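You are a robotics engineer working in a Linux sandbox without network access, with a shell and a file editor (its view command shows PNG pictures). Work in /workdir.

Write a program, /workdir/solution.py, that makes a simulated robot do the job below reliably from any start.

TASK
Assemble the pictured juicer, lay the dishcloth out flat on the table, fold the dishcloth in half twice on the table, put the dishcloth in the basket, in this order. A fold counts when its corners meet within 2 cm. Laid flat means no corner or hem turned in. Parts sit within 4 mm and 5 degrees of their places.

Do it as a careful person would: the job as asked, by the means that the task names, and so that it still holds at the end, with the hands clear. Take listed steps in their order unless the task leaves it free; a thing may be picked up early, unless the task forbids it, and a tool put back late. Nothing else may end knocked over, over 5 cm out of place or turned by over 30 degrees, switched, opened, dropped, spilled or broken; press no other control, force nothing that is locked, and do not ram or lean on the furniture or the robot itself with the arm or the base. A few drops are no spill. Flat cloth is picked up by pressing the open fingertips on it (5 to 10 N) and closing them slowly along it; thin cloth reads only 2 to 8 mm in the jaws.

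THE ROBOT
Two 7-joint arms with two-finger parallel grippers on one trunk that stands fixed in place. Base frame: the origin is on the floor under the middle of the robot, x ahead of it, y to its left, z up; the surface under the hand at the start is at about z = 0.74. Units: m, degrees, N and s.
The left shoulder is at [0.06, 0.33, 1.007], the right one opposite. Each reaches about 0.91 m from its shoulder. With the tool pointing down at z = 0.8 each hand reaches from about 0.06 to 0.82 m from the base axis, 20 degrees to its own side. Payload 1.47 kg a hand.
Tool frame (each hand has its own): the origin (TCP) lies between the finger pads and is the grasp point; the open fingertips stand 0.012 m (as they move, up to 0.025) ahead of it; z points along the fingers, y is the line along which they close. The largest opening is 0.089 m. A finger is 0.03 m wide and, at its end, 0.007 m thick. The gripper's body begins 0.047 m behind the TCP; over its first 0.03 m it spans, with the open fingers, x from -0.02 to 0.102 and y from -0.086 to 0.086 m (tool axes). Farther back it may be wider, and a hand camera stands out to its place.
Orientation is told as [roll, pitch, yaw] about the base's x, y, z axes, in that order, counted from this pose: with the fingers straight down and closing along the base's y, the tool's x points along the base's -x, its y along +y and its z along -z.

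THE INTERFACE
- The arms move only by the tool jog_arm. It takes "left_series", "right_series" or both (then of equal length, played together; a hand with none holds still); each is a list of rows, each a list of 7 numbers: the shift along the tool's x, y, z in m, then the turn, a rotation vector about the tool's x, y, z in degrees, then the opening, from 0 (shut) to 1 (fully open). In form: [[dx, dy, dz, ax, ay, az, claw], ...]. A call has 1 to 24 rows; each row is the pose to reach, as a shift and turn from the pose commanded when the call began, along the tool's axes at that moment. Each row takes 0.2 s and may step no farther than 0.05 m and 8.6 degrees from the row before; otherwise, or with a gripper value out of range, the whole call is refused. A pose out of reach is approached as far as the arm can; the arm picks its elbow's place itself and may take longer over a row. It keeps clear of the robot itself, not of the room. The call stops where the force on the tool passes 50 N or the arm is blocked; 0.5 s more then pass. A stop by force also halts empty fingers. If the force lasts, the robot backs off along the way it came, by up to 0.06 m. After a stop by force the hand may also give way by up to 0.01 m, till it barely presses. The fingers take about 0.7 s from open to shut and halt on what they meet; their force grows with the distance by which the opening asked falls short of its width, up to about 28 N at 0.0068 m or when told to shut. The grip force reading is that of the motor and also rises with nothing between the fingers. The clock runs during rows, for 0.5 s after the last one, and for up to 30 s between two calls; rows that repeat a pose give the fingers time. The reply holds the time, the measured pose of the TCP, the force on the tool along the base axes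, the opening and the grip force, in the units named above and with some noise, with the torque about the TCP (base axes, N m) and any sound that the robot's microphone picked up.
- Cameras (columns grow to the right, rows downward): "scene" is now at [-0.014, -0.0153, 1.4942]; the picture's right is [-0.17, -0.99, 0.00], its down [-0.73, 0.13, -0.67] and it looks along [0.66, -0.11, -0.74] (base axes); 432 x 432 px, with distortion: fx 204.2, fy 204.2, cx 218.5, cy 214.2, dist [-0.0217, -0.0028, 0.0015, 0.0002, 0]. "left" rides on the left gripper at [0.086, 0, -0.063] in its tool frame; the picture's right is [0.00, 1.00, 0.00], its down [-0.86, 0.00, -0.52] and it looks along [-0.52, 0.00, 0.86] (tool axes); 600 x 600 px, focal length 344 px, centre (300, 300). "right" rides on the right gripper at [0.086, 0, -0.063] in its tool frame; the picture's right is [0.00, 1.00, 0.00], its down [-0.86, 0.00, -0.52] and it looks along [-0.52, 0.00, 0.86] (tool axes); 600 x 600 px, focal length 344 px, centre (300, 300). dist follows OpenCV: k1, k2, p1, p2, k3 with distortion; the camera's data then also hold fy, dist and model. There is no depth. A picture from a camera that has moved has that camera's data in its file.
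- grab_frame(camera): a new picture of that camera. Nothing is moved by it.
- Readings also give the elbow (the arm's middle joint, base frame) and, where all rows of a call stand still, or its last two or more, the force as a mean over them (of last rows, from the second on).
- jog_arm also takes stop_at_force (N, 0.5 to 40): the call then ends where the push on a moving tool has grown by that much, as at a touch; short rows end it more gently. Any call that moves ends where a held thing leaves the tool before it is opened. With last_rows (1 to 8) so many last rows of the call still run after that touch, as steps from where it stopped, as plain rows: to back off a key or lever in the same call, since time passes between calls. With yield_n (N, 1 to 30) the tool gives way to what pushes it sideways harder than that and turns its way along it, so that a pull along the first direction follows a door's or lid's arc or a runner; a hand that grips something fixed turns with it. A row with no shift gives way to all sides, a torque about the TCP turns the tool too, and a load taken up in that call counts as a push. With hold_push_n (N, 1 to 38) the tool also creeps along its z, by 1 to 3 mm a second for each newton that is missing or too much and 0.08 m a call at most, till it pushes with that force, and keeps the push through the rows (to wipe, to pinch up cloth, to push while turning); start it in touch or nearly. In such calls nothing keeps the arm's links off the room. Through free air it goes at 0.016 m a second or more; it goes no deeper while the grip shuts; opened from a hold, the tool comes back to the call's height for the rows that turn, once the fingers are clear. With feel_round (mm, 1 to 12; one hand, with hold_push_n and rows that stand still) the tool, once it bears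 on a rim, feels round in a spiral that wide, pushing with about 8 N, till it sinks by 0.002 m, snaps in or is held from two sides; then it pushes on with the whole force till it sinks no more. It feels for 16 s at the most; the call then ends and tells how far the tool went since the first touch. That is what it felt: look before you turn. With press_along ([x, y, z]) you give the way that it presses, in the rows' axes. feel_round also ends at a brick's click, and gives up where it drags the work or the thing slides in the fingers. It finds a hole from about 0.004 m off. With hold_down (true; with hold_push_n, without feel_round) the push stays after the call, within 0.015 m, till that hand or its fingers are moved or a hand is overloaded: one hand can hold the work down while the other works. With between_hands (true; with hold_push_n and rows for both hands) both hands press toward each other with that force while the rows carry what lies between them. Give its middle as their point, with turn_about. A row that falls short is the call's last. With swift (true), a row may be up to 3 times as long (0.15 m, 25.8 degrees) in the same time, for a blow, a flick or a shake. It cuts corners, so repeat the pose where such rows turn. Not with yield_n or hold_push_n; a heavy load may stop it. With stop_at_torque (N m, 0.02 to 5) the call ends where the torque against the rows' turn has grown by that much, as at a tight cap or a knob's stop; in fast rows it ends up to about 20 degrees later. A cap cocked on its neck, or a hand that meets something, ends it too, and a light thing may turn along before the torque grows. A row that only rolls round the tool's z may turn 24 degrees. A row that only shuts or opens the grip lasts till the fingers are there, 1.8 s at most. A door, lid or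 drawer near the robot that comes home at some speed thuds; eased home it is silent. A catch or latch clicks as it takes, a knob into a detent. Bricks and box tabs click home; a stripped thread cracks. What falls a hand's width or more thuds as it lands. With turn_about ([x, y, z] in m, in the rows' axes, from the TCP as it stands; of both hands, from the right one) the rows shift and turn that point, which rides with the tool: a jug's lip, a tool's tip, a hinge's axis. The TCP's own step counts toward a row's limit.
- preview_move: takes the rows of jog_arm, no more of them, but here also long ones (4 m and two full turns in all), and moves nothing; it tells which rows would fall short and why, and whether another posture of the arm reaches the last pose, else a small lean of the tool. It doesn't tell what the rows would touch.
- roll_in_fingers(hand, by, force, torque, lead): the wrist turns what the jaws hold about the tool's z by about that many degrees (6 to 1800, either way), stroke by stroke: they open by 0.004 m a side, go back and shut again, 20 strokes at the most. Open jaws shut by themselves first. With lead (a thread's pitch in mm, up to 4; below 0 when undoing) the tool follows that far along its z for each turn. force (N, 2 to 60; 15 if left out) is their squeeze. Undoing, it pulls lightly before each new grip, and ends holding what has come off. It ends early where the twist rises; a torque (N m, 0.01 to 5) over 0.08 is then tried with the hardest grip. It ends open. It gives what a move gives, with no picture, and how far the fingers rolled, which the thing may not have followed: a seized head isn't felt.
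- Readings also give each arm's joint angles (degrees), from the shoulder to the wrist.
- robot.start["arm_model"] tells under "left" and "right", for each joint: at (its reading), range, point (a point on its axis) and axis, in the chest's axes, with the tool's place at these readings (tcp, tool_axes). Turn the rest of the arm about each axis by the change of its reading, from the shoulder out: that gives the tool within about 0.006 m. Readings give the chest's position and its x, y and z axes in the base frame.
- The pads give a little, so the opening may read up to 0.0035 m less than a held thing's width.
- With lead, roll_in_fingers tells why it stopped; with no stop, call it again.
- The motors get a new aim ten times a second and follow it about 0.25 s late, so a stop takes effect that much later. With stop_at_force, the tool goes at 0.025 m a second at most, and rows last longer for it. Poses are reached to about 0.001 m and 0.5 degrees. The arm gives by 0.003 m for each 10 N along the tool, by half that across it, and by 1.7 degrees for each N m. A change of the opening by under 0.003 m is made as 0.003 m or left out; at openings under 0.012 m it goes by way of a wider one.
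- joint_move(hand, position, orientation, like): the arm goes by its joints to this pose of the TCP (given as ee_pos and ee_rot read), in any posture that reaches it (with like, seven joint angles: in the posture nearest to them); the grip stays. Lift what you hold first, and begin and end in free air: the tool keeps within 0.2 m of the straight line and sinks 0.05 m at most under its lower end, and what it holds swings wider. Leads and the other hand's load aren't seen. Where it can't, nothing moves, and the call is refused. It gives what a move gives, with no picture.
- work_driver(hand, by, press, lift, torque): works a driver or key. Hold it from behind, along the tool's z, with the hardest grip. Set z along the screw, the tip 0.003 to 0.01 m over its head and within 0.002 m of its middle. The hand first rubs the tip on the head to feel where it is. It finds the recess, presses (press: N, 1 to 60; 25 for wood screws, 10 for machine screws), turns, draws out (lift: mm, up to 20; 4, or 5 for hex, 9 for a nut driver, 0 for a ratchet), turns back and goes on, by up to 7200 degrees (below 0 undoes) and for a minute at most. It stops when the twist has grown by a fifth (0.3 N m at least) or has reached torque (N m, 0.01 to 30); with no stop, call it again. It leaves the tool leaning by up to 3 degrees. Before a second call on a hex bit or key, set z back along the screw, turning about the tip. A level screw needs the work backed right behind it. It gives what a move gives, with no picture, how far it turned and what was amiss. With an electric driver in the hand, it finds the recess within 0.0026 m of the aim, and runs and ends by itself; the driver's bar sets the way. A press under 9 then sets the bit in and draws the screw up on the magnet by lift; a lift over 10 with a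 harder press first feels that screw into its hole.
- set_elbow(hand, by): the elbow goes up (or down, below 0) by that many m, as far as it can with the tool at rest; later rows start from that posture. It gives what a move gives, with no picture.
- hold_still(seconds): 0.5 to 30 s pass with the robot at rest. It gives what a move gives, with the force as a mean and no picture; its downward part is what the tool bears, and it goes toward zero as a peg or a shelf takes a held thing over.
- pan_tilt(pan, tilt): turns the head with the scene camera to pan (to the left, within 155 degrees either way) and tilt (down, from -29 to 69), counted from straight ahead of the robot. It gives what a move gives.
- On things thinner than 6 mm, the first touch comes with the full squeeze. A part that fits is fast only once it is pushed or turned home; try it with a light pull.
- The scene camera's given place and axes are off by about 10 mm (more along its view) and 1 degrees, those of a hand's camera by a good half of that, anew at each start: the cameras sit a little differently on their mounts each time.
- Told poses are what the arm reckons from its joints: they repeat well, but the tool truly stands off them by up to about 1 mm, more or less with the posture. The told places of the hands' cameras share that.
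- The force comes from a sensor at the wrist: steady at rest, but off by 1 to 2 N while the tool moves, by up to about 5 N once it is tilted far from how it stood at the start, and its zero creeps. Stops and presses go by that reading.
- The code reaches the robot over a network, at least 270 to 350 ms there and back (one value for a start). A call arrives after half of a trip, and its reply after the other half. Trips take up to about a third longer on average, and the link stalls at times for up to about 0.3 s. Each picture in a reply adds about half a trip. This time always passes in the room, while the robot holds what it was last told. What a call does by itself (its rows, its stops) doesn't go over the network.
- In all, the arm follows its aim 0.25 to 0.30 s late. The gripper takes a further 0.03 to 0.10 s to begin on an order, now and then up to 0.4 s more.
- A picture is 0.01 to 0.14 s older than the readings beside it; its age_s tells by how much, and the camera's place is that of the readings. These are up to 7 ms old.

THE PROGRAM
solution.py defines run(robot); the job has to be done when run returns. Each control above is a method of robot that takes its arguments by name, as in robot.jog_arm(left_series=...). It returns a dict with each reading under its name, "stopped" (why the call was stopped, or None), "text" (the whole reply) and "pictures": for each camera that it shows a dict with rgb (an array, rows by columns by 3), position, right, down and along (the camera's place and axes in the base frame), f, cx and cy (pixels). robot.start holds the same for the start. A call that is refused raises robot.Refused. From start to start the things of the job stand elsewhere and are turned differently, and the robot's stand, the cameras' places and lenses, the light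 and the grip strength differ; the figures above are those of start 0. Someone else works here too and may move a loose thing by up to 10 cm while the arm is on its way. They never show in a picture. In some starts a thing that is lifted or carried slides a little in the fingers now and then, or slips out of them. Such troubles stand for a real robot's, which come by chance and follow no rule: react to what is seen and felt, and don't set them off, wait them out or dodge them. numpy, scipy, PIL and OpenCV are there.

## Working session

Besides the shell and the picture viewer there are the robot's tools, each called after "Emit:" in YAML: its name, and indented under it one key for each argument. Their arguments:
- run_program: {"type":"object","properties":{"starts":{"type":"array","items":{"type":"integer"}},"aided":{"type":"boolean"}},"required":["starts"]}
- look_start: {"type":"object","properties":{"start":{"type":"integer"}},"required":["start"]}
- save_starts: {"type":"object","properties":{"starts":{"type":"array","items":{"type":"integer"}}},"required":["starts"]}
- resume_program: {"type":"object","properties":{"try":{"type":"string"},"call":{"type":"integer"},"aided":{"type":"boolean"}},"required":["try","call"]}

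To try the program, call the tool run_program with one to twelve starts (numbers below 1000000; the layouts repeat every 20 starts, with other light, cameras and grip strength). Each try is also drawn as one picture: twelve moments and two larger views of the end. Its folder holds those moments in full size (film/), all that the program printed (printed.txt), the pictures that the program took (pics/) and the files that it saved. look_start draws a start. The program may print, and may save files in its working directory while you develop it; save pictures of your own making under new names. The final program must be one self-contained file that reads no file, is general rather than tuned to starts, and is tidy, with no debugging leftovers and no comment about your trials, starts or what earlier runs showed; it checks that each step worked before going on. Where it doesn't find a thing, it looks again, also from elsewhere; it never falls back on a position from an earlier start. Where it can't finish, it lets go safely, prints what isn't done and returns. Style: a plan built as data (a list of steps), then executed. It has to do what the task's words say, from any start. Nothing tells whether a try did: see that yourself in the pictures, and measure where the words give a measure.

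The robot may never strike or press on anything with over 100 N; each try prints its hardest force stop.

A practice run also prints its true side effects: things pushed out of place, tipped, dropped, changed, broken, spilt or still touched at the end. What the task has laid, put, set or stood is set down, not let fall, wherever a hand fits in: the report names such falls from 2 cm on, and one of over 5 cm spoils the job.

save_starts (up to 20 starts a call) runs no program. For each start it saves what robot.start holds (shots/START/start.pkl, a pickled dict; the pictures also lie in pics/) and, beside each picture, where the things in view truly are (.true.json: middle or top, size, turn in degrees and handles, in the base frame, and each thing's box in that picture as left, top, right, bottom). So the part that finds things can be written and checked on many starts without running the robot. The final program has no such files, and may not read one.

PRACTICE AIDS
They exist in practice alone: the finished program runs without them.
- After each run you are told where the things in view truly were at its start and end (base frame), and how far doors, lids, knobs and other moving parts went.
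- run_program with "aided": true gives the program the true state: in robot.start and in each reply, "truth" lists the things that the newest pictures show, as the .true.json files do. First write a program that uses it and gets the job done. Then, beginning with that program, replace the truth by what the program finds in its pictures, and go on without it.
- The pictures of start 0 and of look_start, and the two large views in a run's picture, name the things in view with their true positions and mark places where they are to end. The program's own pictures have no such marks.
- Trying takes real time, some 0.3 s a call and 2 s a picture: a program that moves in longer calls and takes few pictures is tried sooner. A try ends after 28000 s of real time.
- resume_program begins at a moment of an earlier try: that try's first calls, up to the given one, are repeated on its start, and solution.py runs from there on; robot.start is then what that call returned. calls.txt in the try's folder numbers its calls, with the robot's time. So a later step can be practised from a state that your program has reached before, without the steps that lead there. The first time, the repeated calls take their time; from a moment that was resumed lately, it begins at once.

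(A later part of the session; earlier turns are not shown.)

```bash
cd /workdir && wc -l src/*.py && cat src/a_base.py
```

```text
  509 src/a_base.py
  166 src/b_parts.py
  315 src/c_juicer.py
  213 src/d_outline.py
  531 src/e_cloth.py
   56 src/f_plan.py
 1790 total
"""Assemble the juicer, spread the dishcloth, fold it twice and lay it in the basket.

Lengths are in metres and angles in degrees, in the base frame.  A tool pose is the
vector [x, y, z, lean_x, lean_y, yaw]: the fingers point down, turned by yaw, and then
lean toward the level direction (lean_x, lean_y) by that vector's length.
"""
import itertools
import math
from dataclasses import dataclass, replace
from functools import cached_property, partial
from typing import Callable

import cv2
import numpy as np
from scipy.ndimage import gaussian_filter1d
from scipy.optimize import least_squares, minimize
from scipy.spatial.transform import Rotation

TABLE = 0.74
HIGH = 1.12
FULL_OPENING = 0.0888
FINGER_WIDTH = 0.03
HANDS = ("left", "right")
UP = np.array([0.0, 0.0, 1.0])
FINGERS_DOWN = np.diag([-1.0, 1.0, -1.0])
CAMERA_PLACE = np.array([0.086, 0.0, -0.063])
CAMERA_PITCH = 31.1
CAMERA_AXES = np.array([[0, -0.856, -0.517], [1, 0, 0], [0, -0.517, 0.856]])
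WRIST_REACH = (0.16, 0.637)
EXTRA_LEANS = sorted(range(-45, 64, 3), key=abs)


class Trouble(Exception):
    """A step has not worked."""


# ---------------------------------------------------------------- geometry

def length(vector):
    return float(np.linalg.norm(vector))


def unit(vector):
    return np.asarray(vector, float) / (length(vector) + 1e-12)


def toward(angle):
    return np.array([math.cos(math.radians(angle)), math.sin(math.radians(angle))])


def bearing(vector):
    return math.degrees(math.atan2(vector[1], vector[0]))


def across(vector):
    """A level vector turned to the left by a right angle."""
    return np.array([-vector[1], vector[0]])


def wrap(angle, span=360.0):
    return (angle + span / 2) % span - span / 2


def turn(vector):
    return Rotation.from_rotvec(np.radians(vector)).as_matrix()


def pose(xy, z, yaw, lean=(0.0, 0.0)):
    return np.array([xy[0], xy[1], z, lean[0], lean[1], yaw], float)


def shifted(start, xy=(0.0, 0.0), z=0.0):
    return start + pose(xy, z, 0.0)


def at_height(start, z):
    return shifted(start, z=z - start[2])


def axes_of(tool):
    """The tool's x, y and z as columns."""
    return turn([tool[4], -tool[3], 0.0]) @ turn(UP * tool[5]) @ FINGERS_DOWN


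def pose_of(position, axes):
    lean = unit(axes[:2, 2]) * math.degrees(math.acos(np.clip(-axes[2, 2], -1, 1)))
    upright = turn([-lean[1], lean[0], 0.0]) @ axes
    return pose(position, position[2], bearing(-upright[:, 0]), lean)


def tip_ahead(opening):
    """How far the fingertips stand ahead of the tool's origin."""
    return float(np.interp(opening, [0, 0.036, 0.058, 0.075, FULL_OPENING],
                           [0.0257, 0.025, 0.0215, 0.017, 0.012]))


def finger_points(opening):
    """Points on the outside of each finger, in the tool's axes."""
    return np.array([[(x * FINGER_WIDTH / 2, side * (opening / 2 + thick), tip_ahead(opening) - back)
                      for x in (-1, 0, 1)
                      for back, thick in ((0, 0), (0, 0.007), (0.02, 0.012), (0.04, 0.024), (0.059, 0.042),
                                          (0.059, 0))] for side in (-1, 1)])


def tips_at(xy, z, yaw, lean=(0.0, 0.0), opening=0.0):
    """The tool pose that puts the middle between the fingertips at this place."""
    tool = pose(xy, z, yaw, lean)
    tool[:3] -= tip_ahead(opening) * axes_of(tool)[:, 2]
    return tool


def viewpoint(target, distance, yaw, slant=0.0):
    """The tool pose whose camera looks at a point, this far slanted from the vertical."""
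    tool = pose(target, target[2], yaw, toward(yaw) * (slant - CAMERA_PITCH))
    tool[:3] -= axes_of(tool) @ (CAMERA_PLACE + distance * CAMERA_AXES[:, 2])
    return tool


# ---------------------------------------------------------------- pictures

def ramp(value, low, high):
    return np.clip((value - low) / (high - low), 0, 1)


class View:
    """A picture, with its camera's place corrected by the fitted mount."""

    def __init__(self, picture, mount=np.zeros(6), cast=(0.0, 0.0), opening=FULL_OPENING):
        told = np.column_stack([picture["right"], picture["down"], picture["along"]])
        self.place = picture["position"] + told @ mount[:3]
        self.axes = told @ turn(mount[3:])
        self.focal = np.array([picture["f"], picture.get("fy", picture["f"])])
        self.centre = np.array([picture["cx"], picture["cy"]]) - 0.5
        self.rgb = np.ascontiguousarray(picture["rgb"])
        self.cast = cast
        self.fingers = picture["position"] + (finger_points(opening) - CAMERA_PLACE) @ CAMERA_AXES @ told.T
        if picture.get("dist") is not None:
            lens = np.diag([*self.focal, 1.0])
            lens[:2, 2] = self.centre
            self.rgb = cv2.undistort(self.rgb, lens, np.array(picture["dist"], float))

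    def pixels(self, points):
        seen = (points - self.place) @ self.axes
        return seen[..., :2] / np.maximum(seen[..., 2:], 1e-3) * self.focal + self.centre

    def rays(self, pixels):
        flat = (np.asarray(pixels, float) - self.centre) / self.focal
        return np.concatenate([flat, np.ones_like(flat[..., :1])], -1) @ self.axes.T

    def sample(self, image, points):
        """The values of an image of this view where the points appear, zero outside."""
        pixels = self.pixels(points).astype(np.float32)
        values = cv2.remap(image, pixels.reshape(-1, *pixels.shape[-2:]), None, cv2.INTER_LINEAR)
        return values.reshape(pixels.shape[:-1] + image.shape[2:])

    @cached_property
    def light(self):
        return np.log(cv2.GaussianBlur(self.rgb.astype(np.float32), (0, 0), 0.8) + 6)

    @cached_property
    def edges(self):
        return edge_field(self.light, 0.04)

    @cached_property
    def unhidden(self):
        """One where the room shows, zero on the fingers and the gripper's body."""
        hidden = np.zeros(self.rgb.shape[:2], np.float32)
        hidden[-50:] = 1
        for finger in self.pixels(self.fingers).astype(np.int32):
            cv2.fillConvexPoly(hidden, cv2.convexHull(finger), 1)
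        return 1 - cv2.dilate(hidden, np.ones((25, 25)))

    @cached_property
    def tint(self):
        """Red over green and green over blue, as logarithms, without the colour cast."""
        red, green, blue = cv2.split(self.light)
        return red - green - self.cast[0], green - blue - self.cast[1]

    @cached_property
    def colours(self):
        """For each colour, how surely each pixel has it."""
        warm, gold = self.tint
        lit = ramp(self.light.max(2), 3.3, 3.7)
        ranges = {
            "green": ramp(warm, 0.05, -0.08) * ramp(gold, 0.2, 0.35),
            "yellow": ramp(warm, 0.0, 0.08) * ramp(gold - 1.43 * warm, 0.25, 0.5),
            "orange": ramp(warm, 0.5, 0.62) * ramp(gold - 0.5 * warm, -0.1, 0.05),
            "red": ramp(warm - gold, 0.1, 0.34),
            "wicker": ramp(gold - warm, 0.2, 0.36) * ramp(warm, 0.12, 0.22),
            "pale": ramp(np.hypot(warm - 0.08, gold - 0.14), 0.3, 0.2),
            "wood": ramp(np.hypot(warm - 0.4, gold - 0.57), 0.3, 0.2),
        }
        return {name: (share * lit).astype(np.float32) for name, share in ranges.items()}


def edge_field(light, faint):
    """Cosine and sine of twice the edges' normal angle, weighted by their distinctness."""
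    gx = cv2.Sobel(light, cv2.CV_32F, 1, 0, scale=0.125)
    gy = cv2.Sobel(light, cv2.CV_32F, 0, 1, scale=0.125)
    xx, yy, xy = (gx * gx).sum(2), (gy * gy).sum(2), (gx * gy).sum(2)
    size = np.sqrt(xx + yy) + 1e-6
    return np.dstack([xx - yy, 2 * xy]) / (size * (size + faint))[..., None]


def colour_cast(pictures):
    """How far the camera shifts the tint of the wooden top."""
    tints = np.concatenate([np.dstack(View(picture).tint)[:360:4, ::4].reshape(-1, 2) for picture in pictures])
    wood = tints[(tints[:, 0] > 0.18) & (tints[:, 0] < 0.6) & (tints[:, 1] > 0.32)]
    return tuple(float(shift) for shift in np.median(wood, 0) - (0.42, 0.6))


def fit_mount(pictures):
    """The shift and turn of a hand's camera that make the rays of common features meet."""
    views = [View(picture) for picture in pictures]
    sift, features = cv2.SIFT_create(nfeatures=1500, contrastThreshold=0.02), []
    for view in views:
        grey = cv2.cvtColor(view.rgb, cv2.COLOR_RGB2GRAY)
        lit = cv2.erode((cv2.blur(grey, (5, 5)) > 30).astype(np.uint8), np.ones((9, 9), np.uint8))
        keys, marks = sift.detectAndCompute(grey, lit)
        if len(keys) > 10:
            rays = view.rays(np.array([key.pt for key in keys]) - 0.25) @ view.axes
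            features.append((view, rays, np.sqrt(marks / marks.sum(1, keepdims=True))))
    pairs = [((a[0].place, b[0].place), (a[0].axes, b[0].axes), (a[1][m.queryIdx], b[1][m.trainIdx]))
             for a, b in itertools.combinations(features, 2)
             for m, second in cv2.BFMatcher().knnMatch(a[2], b[2], k=2)
             if m.distance < 0.8 * second.distance]
    if len(pairs) < 60:
        raise Trouble("the camera shows too little to be calibrated")
    places, axes, rays = (np.array(column) for column in zip(*pairs))

    def meet(mount):
        origin = places + axes @ mount[:3]
        way = np.einsum("npab,npb->npa", axes @ turn(mount[3:]), rays)
        base, normal = origin[:, 1] - origin[:, 0], np.cross(way[:, 0], way[:, 1])
        size = np.linalg.norm(normal, axis=1) + 1e-9
        depth = (np.cross(base, way[:, 1]) * normal).sum(1) / size ** 2
        return (base * normal).sum(1) / size, origin[:, 0, 2] + depth * way[:, 0, 2], size

    mount, spread = np.zeros(6), np.array([0.005] * 3 + [0.6] * 3)
    for gate in (0.025, 0.008, 0.003, 0.0015):
        miss, height, size = meet(mount)
        good = (abs(miss) < gate) & (height > TABLE - 0.04) & (height < TABLE + 0.3) & (size > 0.05)
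        mount = least_squares(lambda m: np.r_[meet(m)[0][good], 0.0005 * m / spread], mount,
                              loss="soft_l1", f_scale=gate / 4, x_scale=spread).x
    return mount


class Map:
    """A level grid of points; rows run along x and columns along y."""

    def __init__(self, centre, half, step):
        self.step = step
        self.origin = np.asarray(centre[:2], float) - half
        counts = np.ceil(2 * np.broadcast_to(half, 2) / step).astype(int) + 1
        self.xy = self.origin + step * np.moveaxis(np.indices(counts), 0, -1)

    def of(self, view, image, z):
        return view.sample(image, np.dstack([self.xy, np.full(self.xy.shape[:2], z)]))

    def peak(self, image):
        return self.xy[np.unravel_index(np.argmax(image), image.shape)]


# ---------------------------------------------------------------- the robot

class Arm:
    """The kinematics of one arm."""

    def __init__(self, start, hand):
        model = start["arm_model"][hand]
        chest, origin = np.array(start["chest axes"]).T, np.array(start["chest position"])
        self.sign = 1 if hand == "left" else -1
        self.angles = np.array(model["at"], float)
        self.low, self.high = np.array(model["range"], float).T
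        self.points = np.array(model["point"]) @ chest.T + origin
        self.hinges = np.array([unit(chest @ axis) for axis in model["axis"]])
        self.tcp = chest @ model["tcp"] + origin
        self.axes = Rotation.from_matrix(chest @ np.array(model["tool_axes"]).T).as_matrix()
        wrist = (self.tcp - self.points[5]) @ self.axes
        self.wrist_back, self.wrist_aside = wrist[2], length(wrist[:2])

    def heading(self, xy):
        return bearing(np.asarray(xy[:2]) - self.points[0, :2])

    def roll(self, tool):
        """How far the wrist is rolled from the middle of its range."""
        return wrap(tool[5] - self.heading(tool) - 180)

    def strain(self, tool):
        """By how much the wrist would be too far from the shoulder, or too near to it."""
        hand = (tool[:3] - self.points[0]) @ axes_of(tool)
        span = math.hypot(hand[2] - self.wrist_back, length(hand[:2]) - self.wrist_aside)
        return max(span - WRIST_REACH[1], WRIST_REACH[0] - span, 0.0)

    def leaning(self, xy, z, yaw, lean=(0.0, 0.0), opening=0.0):
        """The pose with the fingertips at a place, leaning as much more as the reach needs."""
        outward = toward(self.heading(xy))
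        tools = [tips_at(xy, z, yaw, lean + extra * outward, opening) for extra in EXTRA_LEANS]
        return min(tools, key=self.strain)

    def nearest(self, tool):
        """The pose itself, or the nearest one toward the shoulder that does not stretch the arm."""
        inward = -0.01 * toward(self.heading(tool))
        return min((shifted(tool, count * inward) for count in range(20)), key=self.strain)

    def arc(self, start, end):
        """Poses that lead round the shoulder from one pose to another."""
        shoulder, ends = self.points[0, :2], []
        for tool in (start, end):
            ends.append([length(tool[:2] - shoulder), self.heading(tool), *tool[2:5], self.roll(tool)])
        count = 1 + int(abs(ends[1][1] - ends[0][1]) / 25)
        return [pose(shoulder + radius * toward(heading), z, heading + 180 + roll, lean)
                for radius, heading, z, *lean, roll in np.linspace(*ends, count + 1)[1:]]

    def solve(self, tool, margin=2.0, elbow_out=0.0):
        """Joint angles for a pose with the elbow up and this far outward, or None if out of reach."""
        angles = np.array([-self.sign * self.heading(tool), 10, 0, 110, 0, 60,
                           np.clip(self.sign * self.roll(tool), -165, 165)], float)
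        angles += elbow_out * np.array([-300, 200, 350, 0, -200, 0, 0])
        wanted, outward = axes_of(tool), np.r_[toward(self.heading(tool) + 90 * self.sign), 0]
        for count in range(70):
            axes, shift, points, hinges = np.eye(3), np.zeros(3), [], []
            for point, hinge, step in zip(self.points, self.hinges,
                                          turn(self.hinges * (angles - self.angles)[:, None])):
                points.append(axes @ point + shift)
                hinges.append(axes @ hinge)
                axes = axes @ step
                shift = points[-1] - axes @ point
            tcp = axes @ self.tcp + shift
            twist = Rotation.from_matrix(wanted @ (axes @ self.axes).T).as_rotvec()
            miss = np.r_[tool[:3] - tcp, 0.3 * twist]
            if count > 12 and length(miss) < 5e-4:
                return angles
            jacobian = np.vstack([np.cross(hinges, tcp - np.array(points)).T, 0.3 * np.array(hinges).T])
            inverse = jacobian.T @ np.linalg.inv(jacobian @ jacobian.T + 4e-4 * np.eye(6))
            change = np.degrees(inverse @ miss)
            if count < 40:
                wish = -angles * [0, 0, 0.3, 0, 0.1, 0, 0]
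                if elbow_out:
                    sway = np.cross(hinges[:3], points[3] - np.array(points[:3])) @ outward
                    wish = np.r_[1500 * sway * (elbow_out - outward @ (points[3] - points[0])), np.zeros(4)]
                change += (np.eye(7) - inverse @ jacobian) @ wish
            change *= min(1, 17 / (abs(change).max() + 1e-9))
            angles = np.clip(angles + change, self.low + margin, self.high - margin)
        return None


class Body:
    """The robot, moved by poses in the base frame."""

    def __init__(self, robot):
        self.robot, self.reading = robot, robot.start
        self.arms = {hand: Arm(robot.start, hand) for hand in HANDS}
        self.opening = {hand: self.width(hand) for hand in HANDS}
        self.aim = {hand: self.tool(hand) for hand in HANDS}
        self.cameras = {}

    def tool(self, hand):
        """The measured pose, with its yaw counted along the wrist's range."""
        arm = self.arms[hand]
        axes = Rotation.from_euler("xyz", self.reading[hand + "_ee_rot"], degrees=True).as_matrix()
        tool = pose_of(np.array(self.reading[hand + "_ee_pos"], float), axes @ FINGERS_DOWN)
        rough = arm.heading(tool) + 180 + arm.sign * self.reading[hand + "_joint angles"][6]
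        tool[5] = rough + wrap(tool[5] - rough)
        return tool

    def width(self, hand):
        return self.reading[hand + "_grip_width"]

    def force(self, hand):
        return np.array(self.reading.get(hand + "_mean force", self.reading[hand + "_wrist_force"]))

    def heard_click(self):
        return any(sound in str(self.reading.get("heard")) for sound in ("snap", "click"))

    def reaches(self, hand, *tools):
        arm = self.arms[hand]
        return all(abs(arm.roll(tool)) < 165 and arm.solve(tool, 4.0) is not None for tool in tools)

    def rows(self, ways, step):
        """Cut the ways into rows that the hands play together."""
        rows = {hand: [np.r_[self.aim[hand], self.opening[hand]]] for hand in ways}
        for goals in zip(*ways.values()):
            spans = {}
            for hand, goal in zip(ways, goals):
                arm, last = self.arms[hand], rows[hand][-1]
                span = np.r_[goal, last[6]][:7] - last
                span[5] = wrap(span[5])
                if abs(span[5]) > 20:
                    span[5] = arm.heading(goal) + 180 + arm.roll(goal) - last[5]
                spans[hand] = span
            count = max(math.ceil(max(length(span[:3]) / step, (length(span[3:5]) + abs(span[5])) / 8.4, 1))
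                        for span in spans.values())
            for hand, span in spans.items():
                rows[hand] += list(np.linspace(rows[hand][-1], rows[hand][-1] + span, count + 1)[1:])
        return {hand: series[1:] for hand, series in rows.items()}

    def follow(self, ways, step=0.04, wait=0, **options):
        """Lead the hands through equally many poses each; tell whether they were stopped.

        A seventh number in a pose is the opening to reach with it.
        """
        rows = {hand: series + series[-1:] * wait for hand, series in self.rows(ways, step).items()}
        for first in range(0, max(map(len, rows.values())), 24):
            series = {}
            for hand in ways:
                base, axes = self.aim[hand], axes_of(self.aim[hand])
                series[hand + "_series"] = [
                    [*((row[:3] - base[:3]) @ axes).tolist(),
                     *Rotation.from_matrix(axes.T @ axes_of(row)).as_rotvec(degrees=True).tolist(),
                     float(np.clip(row[6] / FULL_OPENING, 0, 1))] for row in rows[hand][first:first + 24]]
            self.reading = self.robot.jog_arm(**series, **options)
            for hand in ways:
                self.note_end(hand, rows[hand][first:first + 24], options)
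            if self.halted():
                break
        return self.halted()

    def halted(self):
        return bool(self.reading["stopped"]) or "out of reach" in self.reading["text"]

    def note_end(self, hand, rows, options=()):
        """Keep track of the commanded pose, which the next call's rows count from."""
        tool, end = self.tool(hand), rows[-1].copy()
        if self.halted():
            way = np.array([np.r_[self.aim[hand], self.opening[hand]], *rows])
            way = np.linspace(way[:-1], way[1:], 50, axis=1).reshape(-1, 7)[::-1]
            end = way[np.argmin(np.linalg.norm((way[:, :6] - tool) * [1, 1, 1, 0.001, 0.001, 0.001], axis=1))]
        unloaded = tool[:3] - 0.0003 * self.force(hand) * (length(self.force(hand)) > 3)
        if "feel_round" in options:
            end[:3] = unloaded
        elif "hold_push_n" in options:
            along = axes_of(end)[:, 2]
            end[:3] += along * (along @ (unloaded - end[:3]))
        if length(end[:3] - unloaded) > 0.004 or length(end[3:6] - tool[3:]) > 3:
            end[:6] = np.r_[unloaded, tool[3:]]
        self.aim[hand], self.opening[hand] = end[:6], end[6]

    def move(self, hand, *goals, **options):
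        return self.follow({hand: goals}, **options)

    def settle(self, hand, goal):
        """Go to a pose in free air and take up what is left of the miss."""
        self.move(hand, goal, wait=1)
        for _ in range(2):
            miss = self.tool(hand)[:3] - goal[:3]
            if length(miss) < 0.0009:
                break
            self.aim[hand][:3] += 0.7 * miss
            self.move(hand, goal, wait=1)

    def grip(self, hand, opening, rows=1):
        openings = np.linspace(self.opening[hand], opening, rows + 1)[1:]
        self.move(hand, *(np.r_[self.aim[hand], each] for each in openings), wait=2)

    def rise(self, hand, z=HIGH):
        tool = self.aim[hand]
        if tool[2] < z - 0.01:
            self.move(hand, *(self.arms[hand].nearest(at_height(tool, each)) for each in (min(z, tool[2] + 0.05), z)))

    def swing(self, hand, goal, elbow_out=0.0):
        """Go by the joints, high above the table, into the posture with the elbow up."""
        self.rise(hand, min(HIGH, goal[2]))
        angles = self.arms[hand].solve(goal, elbow_out=elbow_out)
        if angles is None:
            raise Trouble(f"the {hand} hand cannot reach a pose")
        told = Rotation.from_matrix(axes_of(goal) @ FINGERS_DOWN).as_euler("xyz", degrees=True)
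        try:
            self.reading = self.robot.joint_move(hand=hand, position=goal[:3].tolist(),
                                                 orientation=told.tolist(), like=angles.tolist())
        except self.robot.Refused:
            self.move(hand, goal)
        else:
            self.aim[hand] = self.tool(hand)
            self.note_end(hand, [np.r_[goal[:5], self.aim[hand][5] + wrap(goal[5] - self.aim[hand][5]),
                                       self.opening[hand]]])

    def travel(self, hand, goal, level, opening=None):
        """Take a hand to a pose by way of a height that clears what is in between."""
        arm = self.arms[hand]
        start, end = (arm.nearest(at_height(tool, max(level, tool[2]))) for tool in (self.aim[hand], goal))
        way = [start, start] if self.aim[hand][2] < level - 0.005 else []
        way += arm.arc(start, end)
        way[-1] = np.r_[end, self.opening[hand] if opening is None else opening]
        if self.move(hand, *way, goal):
            self.swing(hand, arm.nearest(at_height(goal, max(goal[2], level + 0.08))))
            if self.move(hand, np.r_[goal, way[-1][6]]):
                raise Trouble(f"the {hand} hand is held up on its way")

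    def park(self, hand):
        self.swing(hand, pose((0.3, 0.55 * self.arms[hand].sign), HIGH, 180))

    def picture(self, camera):
        return self.robot.grab_frame(camera=camera)["pictures"][camera]

    def look(self, hand):
        return View(self.picture(hand), *self.cameras[hand], self.width(hand))

    def survey(self, hand, viewpoints):
        """Pictures from several poses; the first survey also calibrates the camera."""
        pictures = []
        for tool in viewpoints:
            self.swing(hand, tool)
            if self.opening[hand] < FULL_OPENING - 0.004:
                self.grip(hand, FULL_OPENING)
            pictures.append(self.picture(hand))
        if hand not in self.cameras:
            self.cameras[hand] = fit_mount(pictures), colour_cast(pictures)
        return [View(picture, *self.cameras[hand]) for picture in pictures]
```

```bash
cd /workdir && cat src/d_outline.py
```

```text
# ---------------------------------------------------------------- finding the cloth and the basket

CLOTH_SIZE = np.array([0.396, 0.294])
BASKET_SIZE = np.array([0.264, 0.214])
BASKET_FLOOR = TABLE + 0.005
BASKET_RIM = TABLE + 0.04
SPACING = 0.002


@dataclass(frozen=True)
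class Corner:
    """A vertex of an outline, the ways that its sides run, and how true a corner it looks.

    With a sense, it is a plain spot of a hem, and its ways lead along the hem and into the cloth.
    """
    place: np.ndarray
    onward: np.ndarray
    backward: np.ndarray
    quality: float
    sense: int = 0


def flawless(*flaws):
    return 1 / (1 + sum(flaw ** 2 for flaw in flaws))


class Outline:
    """The cloth's outline on the table, counter-clockwise, as all the views agree on it."""

    def __init__(self, views, centre, half=0.42, step=0.001):
        grid = Map(centre, half, step)
        reds = np.array([grid.of(view, view.colours["red"], TABLE + 0.002) for view in views])
        shown = np.array([grid.of(view, view.unhidden, TABLE + 0.002) for view in views]) > 0.9
        anywhere = (reds * shown).max(0)
        everywhere = np.where(shown, reds, 1).min(0) * shown.any(0)
        mask = (cv2.GaussianBlur(everywhere, (0, 0), 1.0) > 0.5).astype(np.uint8)
        contours = cv2.findContours(mask, cv2.RETR_EXTERNAL, cv2.CHAIN_APPROX_NONE)[0]
        contour = max(contours, key=cv2.contourArea, default=np.zeros((1, 1, 2), np.int32))
        self.area = cv2.contourArea(contour) * step ** 2
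        if self.area < 0.003:
            raise Trouble("the dishcloth is not to be seen")
        cells = contour[:, 0, ::-1]
        self.whole = bool(cv2.erode(shown.any(0).astype(np.uint8), np.ones((7, 7)))[tuple(cells.T)].all())
        parallax = cv2.distanceTransform((anywhere > 0.5).astype(np.uint8), cv2.DIST_L2, 3)
        points = np.c_[grid.origin + step * cells, step * parallax[tuple(cells.T)]]
        points = gaussian_filter1d(points, 1.5, axis=0, mode="wrap")
        run = np.r_[0, np.cumsum(np.linalg.norm(np.diff(points[:, :2], axis=0), axis=1))]
        even = np.column_stack([np.interp(np.arange(0, run[-1], SPACING), run, column) for column in points.T])
        self.points, self.raised = even[:, :2], even[:, 2]
        (x, y), sides, angle = cv2.minAreaRect(self.points.astype(np.float32))
        self.centre, self.size = np.array([x, y]), sorted(sides, reverse=True)
        self.lengthwise = toward(angle + 90 * (sides[1] > sides[0]))

    def index_of(self, place):
        return int(np.argmin(np.linalg.norm(self.points - place, axis=1)))

    def side(self, index, sense):
        """The line through the next points in one sense: its middle, way, bend and height."""
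        near = (index + sense * np.arange(3, 19)) % len(self.points)
        middle = self.points[near].mean(0)
        _, spread, axes = np.linalg.svd(self.points[near] - middle)
        way = axes[0] * np.sign(axes[0] @ (middle - self.points[index]))
        return middle, way, spread[1] / 4, self.raised[near].mean()

    def corner(self, index):
        """Fit a corner to the outline on both sides of one of its points."""
        (first, second), (onward, backward), bends, heights = zip(self.side(index, 1), self.side(index, -1))
        skew = wrap(bearing(backward) - bearing(onward) - 90)
        place = first + onward * np.linalg.lstsq(np.c_[onward, -backward], second - first)[0][0]
        blunt = np.linalg.norm(self.points - place, axis=1).min()
        return Corner(place if blunt < 0.005 else self.points[index], onward, backward,
                      flawless(skew / 20, sum(bends) / 0.002, blunt / 0.006, sum(heights) / 0.014))

    def hem_spot(self, index, sense):
        _, way, bend, height = self.side(index, sense)
        return Corner(self.points[index], way, sense * across(way), flawless(bend / 0.001, height / 0.004), sense)

    def hem_from(self, corner, sense):
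        """Spots along the outline from a corner, as far as it keeps its direction."""
        start, last = self.index_of(corner.place), corner.onward if sense > 0 else corner.backward
        for count in range(20, int(CLOTH_SIZE[0] / SPACING), 5):
            spot = self.hem_spot((start + sense * count) % len(self.points), -sense)
            if -spot.onward @ last < 0.95 or -spot.onward @ unit(spot.place - corner.place) < 0.85:
                return
            last = -spot.onward
            yield spot

    def same_as(self, corner):
        """This outline's corner or spot that matches one seen before, or None."""
        if corner.sense:
            seen = self.hem_spot(self.index_of(corner.place), corner.sense)
        else:
            seen = min(self.corners, key=lambda each: length(each.place - corner.place))
        return seen if length(seen.place - corner.place) < 0.04 and seen.onward @ corner.onward > 0.7 else None

    def shows_in(self, view):
        """Whether the cloth still lies as it did."""
        normals = np.gradient(self.points, axis=0)[:, ::-1] * (-1, 1) / SPACING
        rings = np.array([np.c_[self.points + aside * normals, np.full(len(normals), TABLE + 0.002)]
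                          for aside in (0.007, -0.014)])
        shown = view.sample(view.unhidden, rings).min(0) > 0.9
        inside, outside = view.sample(view.colours["red"], rings)[:, shown] > 0.5
        log("shows", shown.sum(), (inside & ~outside).mean())
        return (inside & ~outside).sum() >= 0.75 * shown.sum()

    @cached_property
    def corners(self):
        """The chief vertices of the outline's hull, counter-clockwise."""
        hull = sorted(cv2.convexHull(self.points.astype(np.float32), returnPoints=False).ravel())
        while len(hull) > 3:
            here = self.points[hull]
            before, after = np.roll(here, 1, 0) - here, np.roll(here, -1, 0) - here
            heights = (abs(before[:, 0] * after[:, 1] - before[:, 1] * after[:, 0])
                       / np.linalg.norm(after - before, axis=1))
            if heights.min() > 0.012:
                break
            del hull[np.argmin(heights)]
        return [max((self.corner((index + shift) % len(self.points)) for shift in range(-8, 9, 2)),
                    key=lambda corner: corner.quality) for index in hull]

    @cached_property
    def quad(self):
        """The corners at the near left, the near right, the far right and the far left."""
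        askew = wrap(bearing(self.lengthwise), 90)
        return [max(self.corners, key=lambda corner: corner.place @ toward(askew + angle))
                for angle in (135, 225, 315, 45)]

    def ends(self, way):
        """The middles of two opposite sides, the second of them this way, by lines through all four."""
        corners, lines = [corner.place for corner in self.quad], []
        for start, end in zip(corners, corners[1:] + corners[:1]):
            side = end - start
            along, aside = ((self.points - start) @ np.c_[side, across(side)] / (side @ side + 1e-9)).T
            near = (abs(along - 0.5) < 0.42) & (abs(aside) * length(side) < 0.025)
            if near.sum() < 10 or length(side) < 0.08:
                raise Trouble("the dishcloth has lost its shape")
            slope, offset = np.polyfit(along[near], aside[near], 1)
            lines.append(np.cross(np.r_[start + offset * across(side), 1],
                                  np.r_[end + (offset + slope) * across(side), 1]))
        meets = np.cross(np.roll(lines, 1, 0), lines)
        meets = meets[:, :2] / meets[:, 2:]
        middles = (meets + np.roll(meets, 1, 0)) / 2
        ahead = int(np.argmax((middles - self.centre) @ way / np.linalg.norm(middles - self.centre, axis=1)))
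        return middles[ahead - 2], middles[ahead]

    def is_rectangle(self, size, under, over):
        """Whether it has four straight sides of this size along y and x, give or take."""
        corners = np.array([corner.place for corner in self.quad])
        sides = np.roll(corners, -1, 0) - corners
        excess = np.linalg.norm(sides, axis=1).reshape(2, 2) - size
        depths = np.array([(self.points - corner) @ across(unit(side)) for corner, side in zip(corners, sides)])
        log("rect", excess.ravel(), depths.min(0).min().round(4), depths.min(0).max().round(4), [round(c.quality, 2) for c in self.quad])
        return bool((excess > -np.array(under)).all() and (excess < over).all() and abs(depths.min(0)).max() < 0.016)


@dataclass(frozen=True)
class Basket:
    centre: np.ndarray
    yaw: float

    def front(self):
        """The least x of its rim."""
        return self.centre[0] - (BASKET_SIZE / 2 - 0.02) @ abs(toward(self.yaw)) - 0.02

    def distance(self, xy):
        """How far points lie outside the rim; below zero, inside it."""
        local = (xy - self.centre) @ np.column_stack([toward(self.yaw), toward(self.yaw + 90)])
        beyond = abs(local) - BASKET_SIZE / 2 + 0.02
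        return np.linalg.norm(np.maximum(beyond, 0), axis=-1) + np.minimum(beyond.max(-1), 0) - 0.02


def blend(grid, views, images, z):
    """The mean of what the views show on a grid."""
    shown = [grid.of(view, view.unhidden, z) > 0.99 for view in views]
    shown = [cv2.erode(each.astype(np.float32), np.ones((5, 5)))[..., None] for each in shown]
    return sum(each * np.atleast_3d(image) for each, image in zip(shown, images)) / (sum(shown) + 0.3)


def find_basket(views, centre, half, step=0.003):
    """The basket, by the edges of its rim and its golden colour."""
    grid, patch = Map(centre, np.add(half, 0.18), step), Map((0, 0), 0.18, step)
    edges = blend(grid, views, [edge_field(grid.of(view, view.light, BASKET_RIM), 0.04) for view in views],
                  BASKET_RIM)
    wicker = blend(grid, views, [grid.of(view, view.colours["wicker"], BASKET_RIM) for view in views],
                   BASKET_RIM)[..., 0]
    found = []
    for yaw in range(-180, 0, 3):
        distance = Basket(np.zeros(2), yaw).distance(patch.xy).astype(np.float32)
        angle = 2 * np.arctan2(*np.gradient(distance))
        rim, inside, around = (zone.astype(np.float32) / zone.sum() for zone in (
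            abs(distance + 0.004) < 0.006, abs(distance + 0.02) < 0.015, abs(distance - 0.025) < 0.01))
        score = (cv2.filter2D(edges[..., 0], -1, rim * np.cos(angle))
                 + cv2.filter2D(edges[..., 1], -1, rim * np.sin(angle))
                 + cv2.filter2D(wicker, -1, 0.5 * (inside - around)))
        found.append((float(score.max()), Basket(grid.peak(score), yaw)))
    score, basket = max(found, key=lambda each: each[0])
    log("basket", score, basket)
    if score < 0.3:
        raise Trouble("the basket is not to be seen")
    return basket


def table_corner(views):
    """The table's near edge and its right end: where along x and along y the bright top begins."""
    def brink(grid, axis):
        steps = [np.gradient(grid.of(view, view.light[..., 0].copy(), TABLE), axis=axis) for view in views]
        profile = np.clip(blend(grid, views, steps, TABLE), -0.3, 0.3).sum((1 - axis, 2))
        return float(grid.origin[axis] + grid.step * np.argmax(profile))

    edge = brink(Map((0.3, -0.25), (0.18, 0.3), 0.002), 0)
    return edge, brink(Map((edge + 0.09, -0.7), (0.06, 0.15), 0.002), 1)
```

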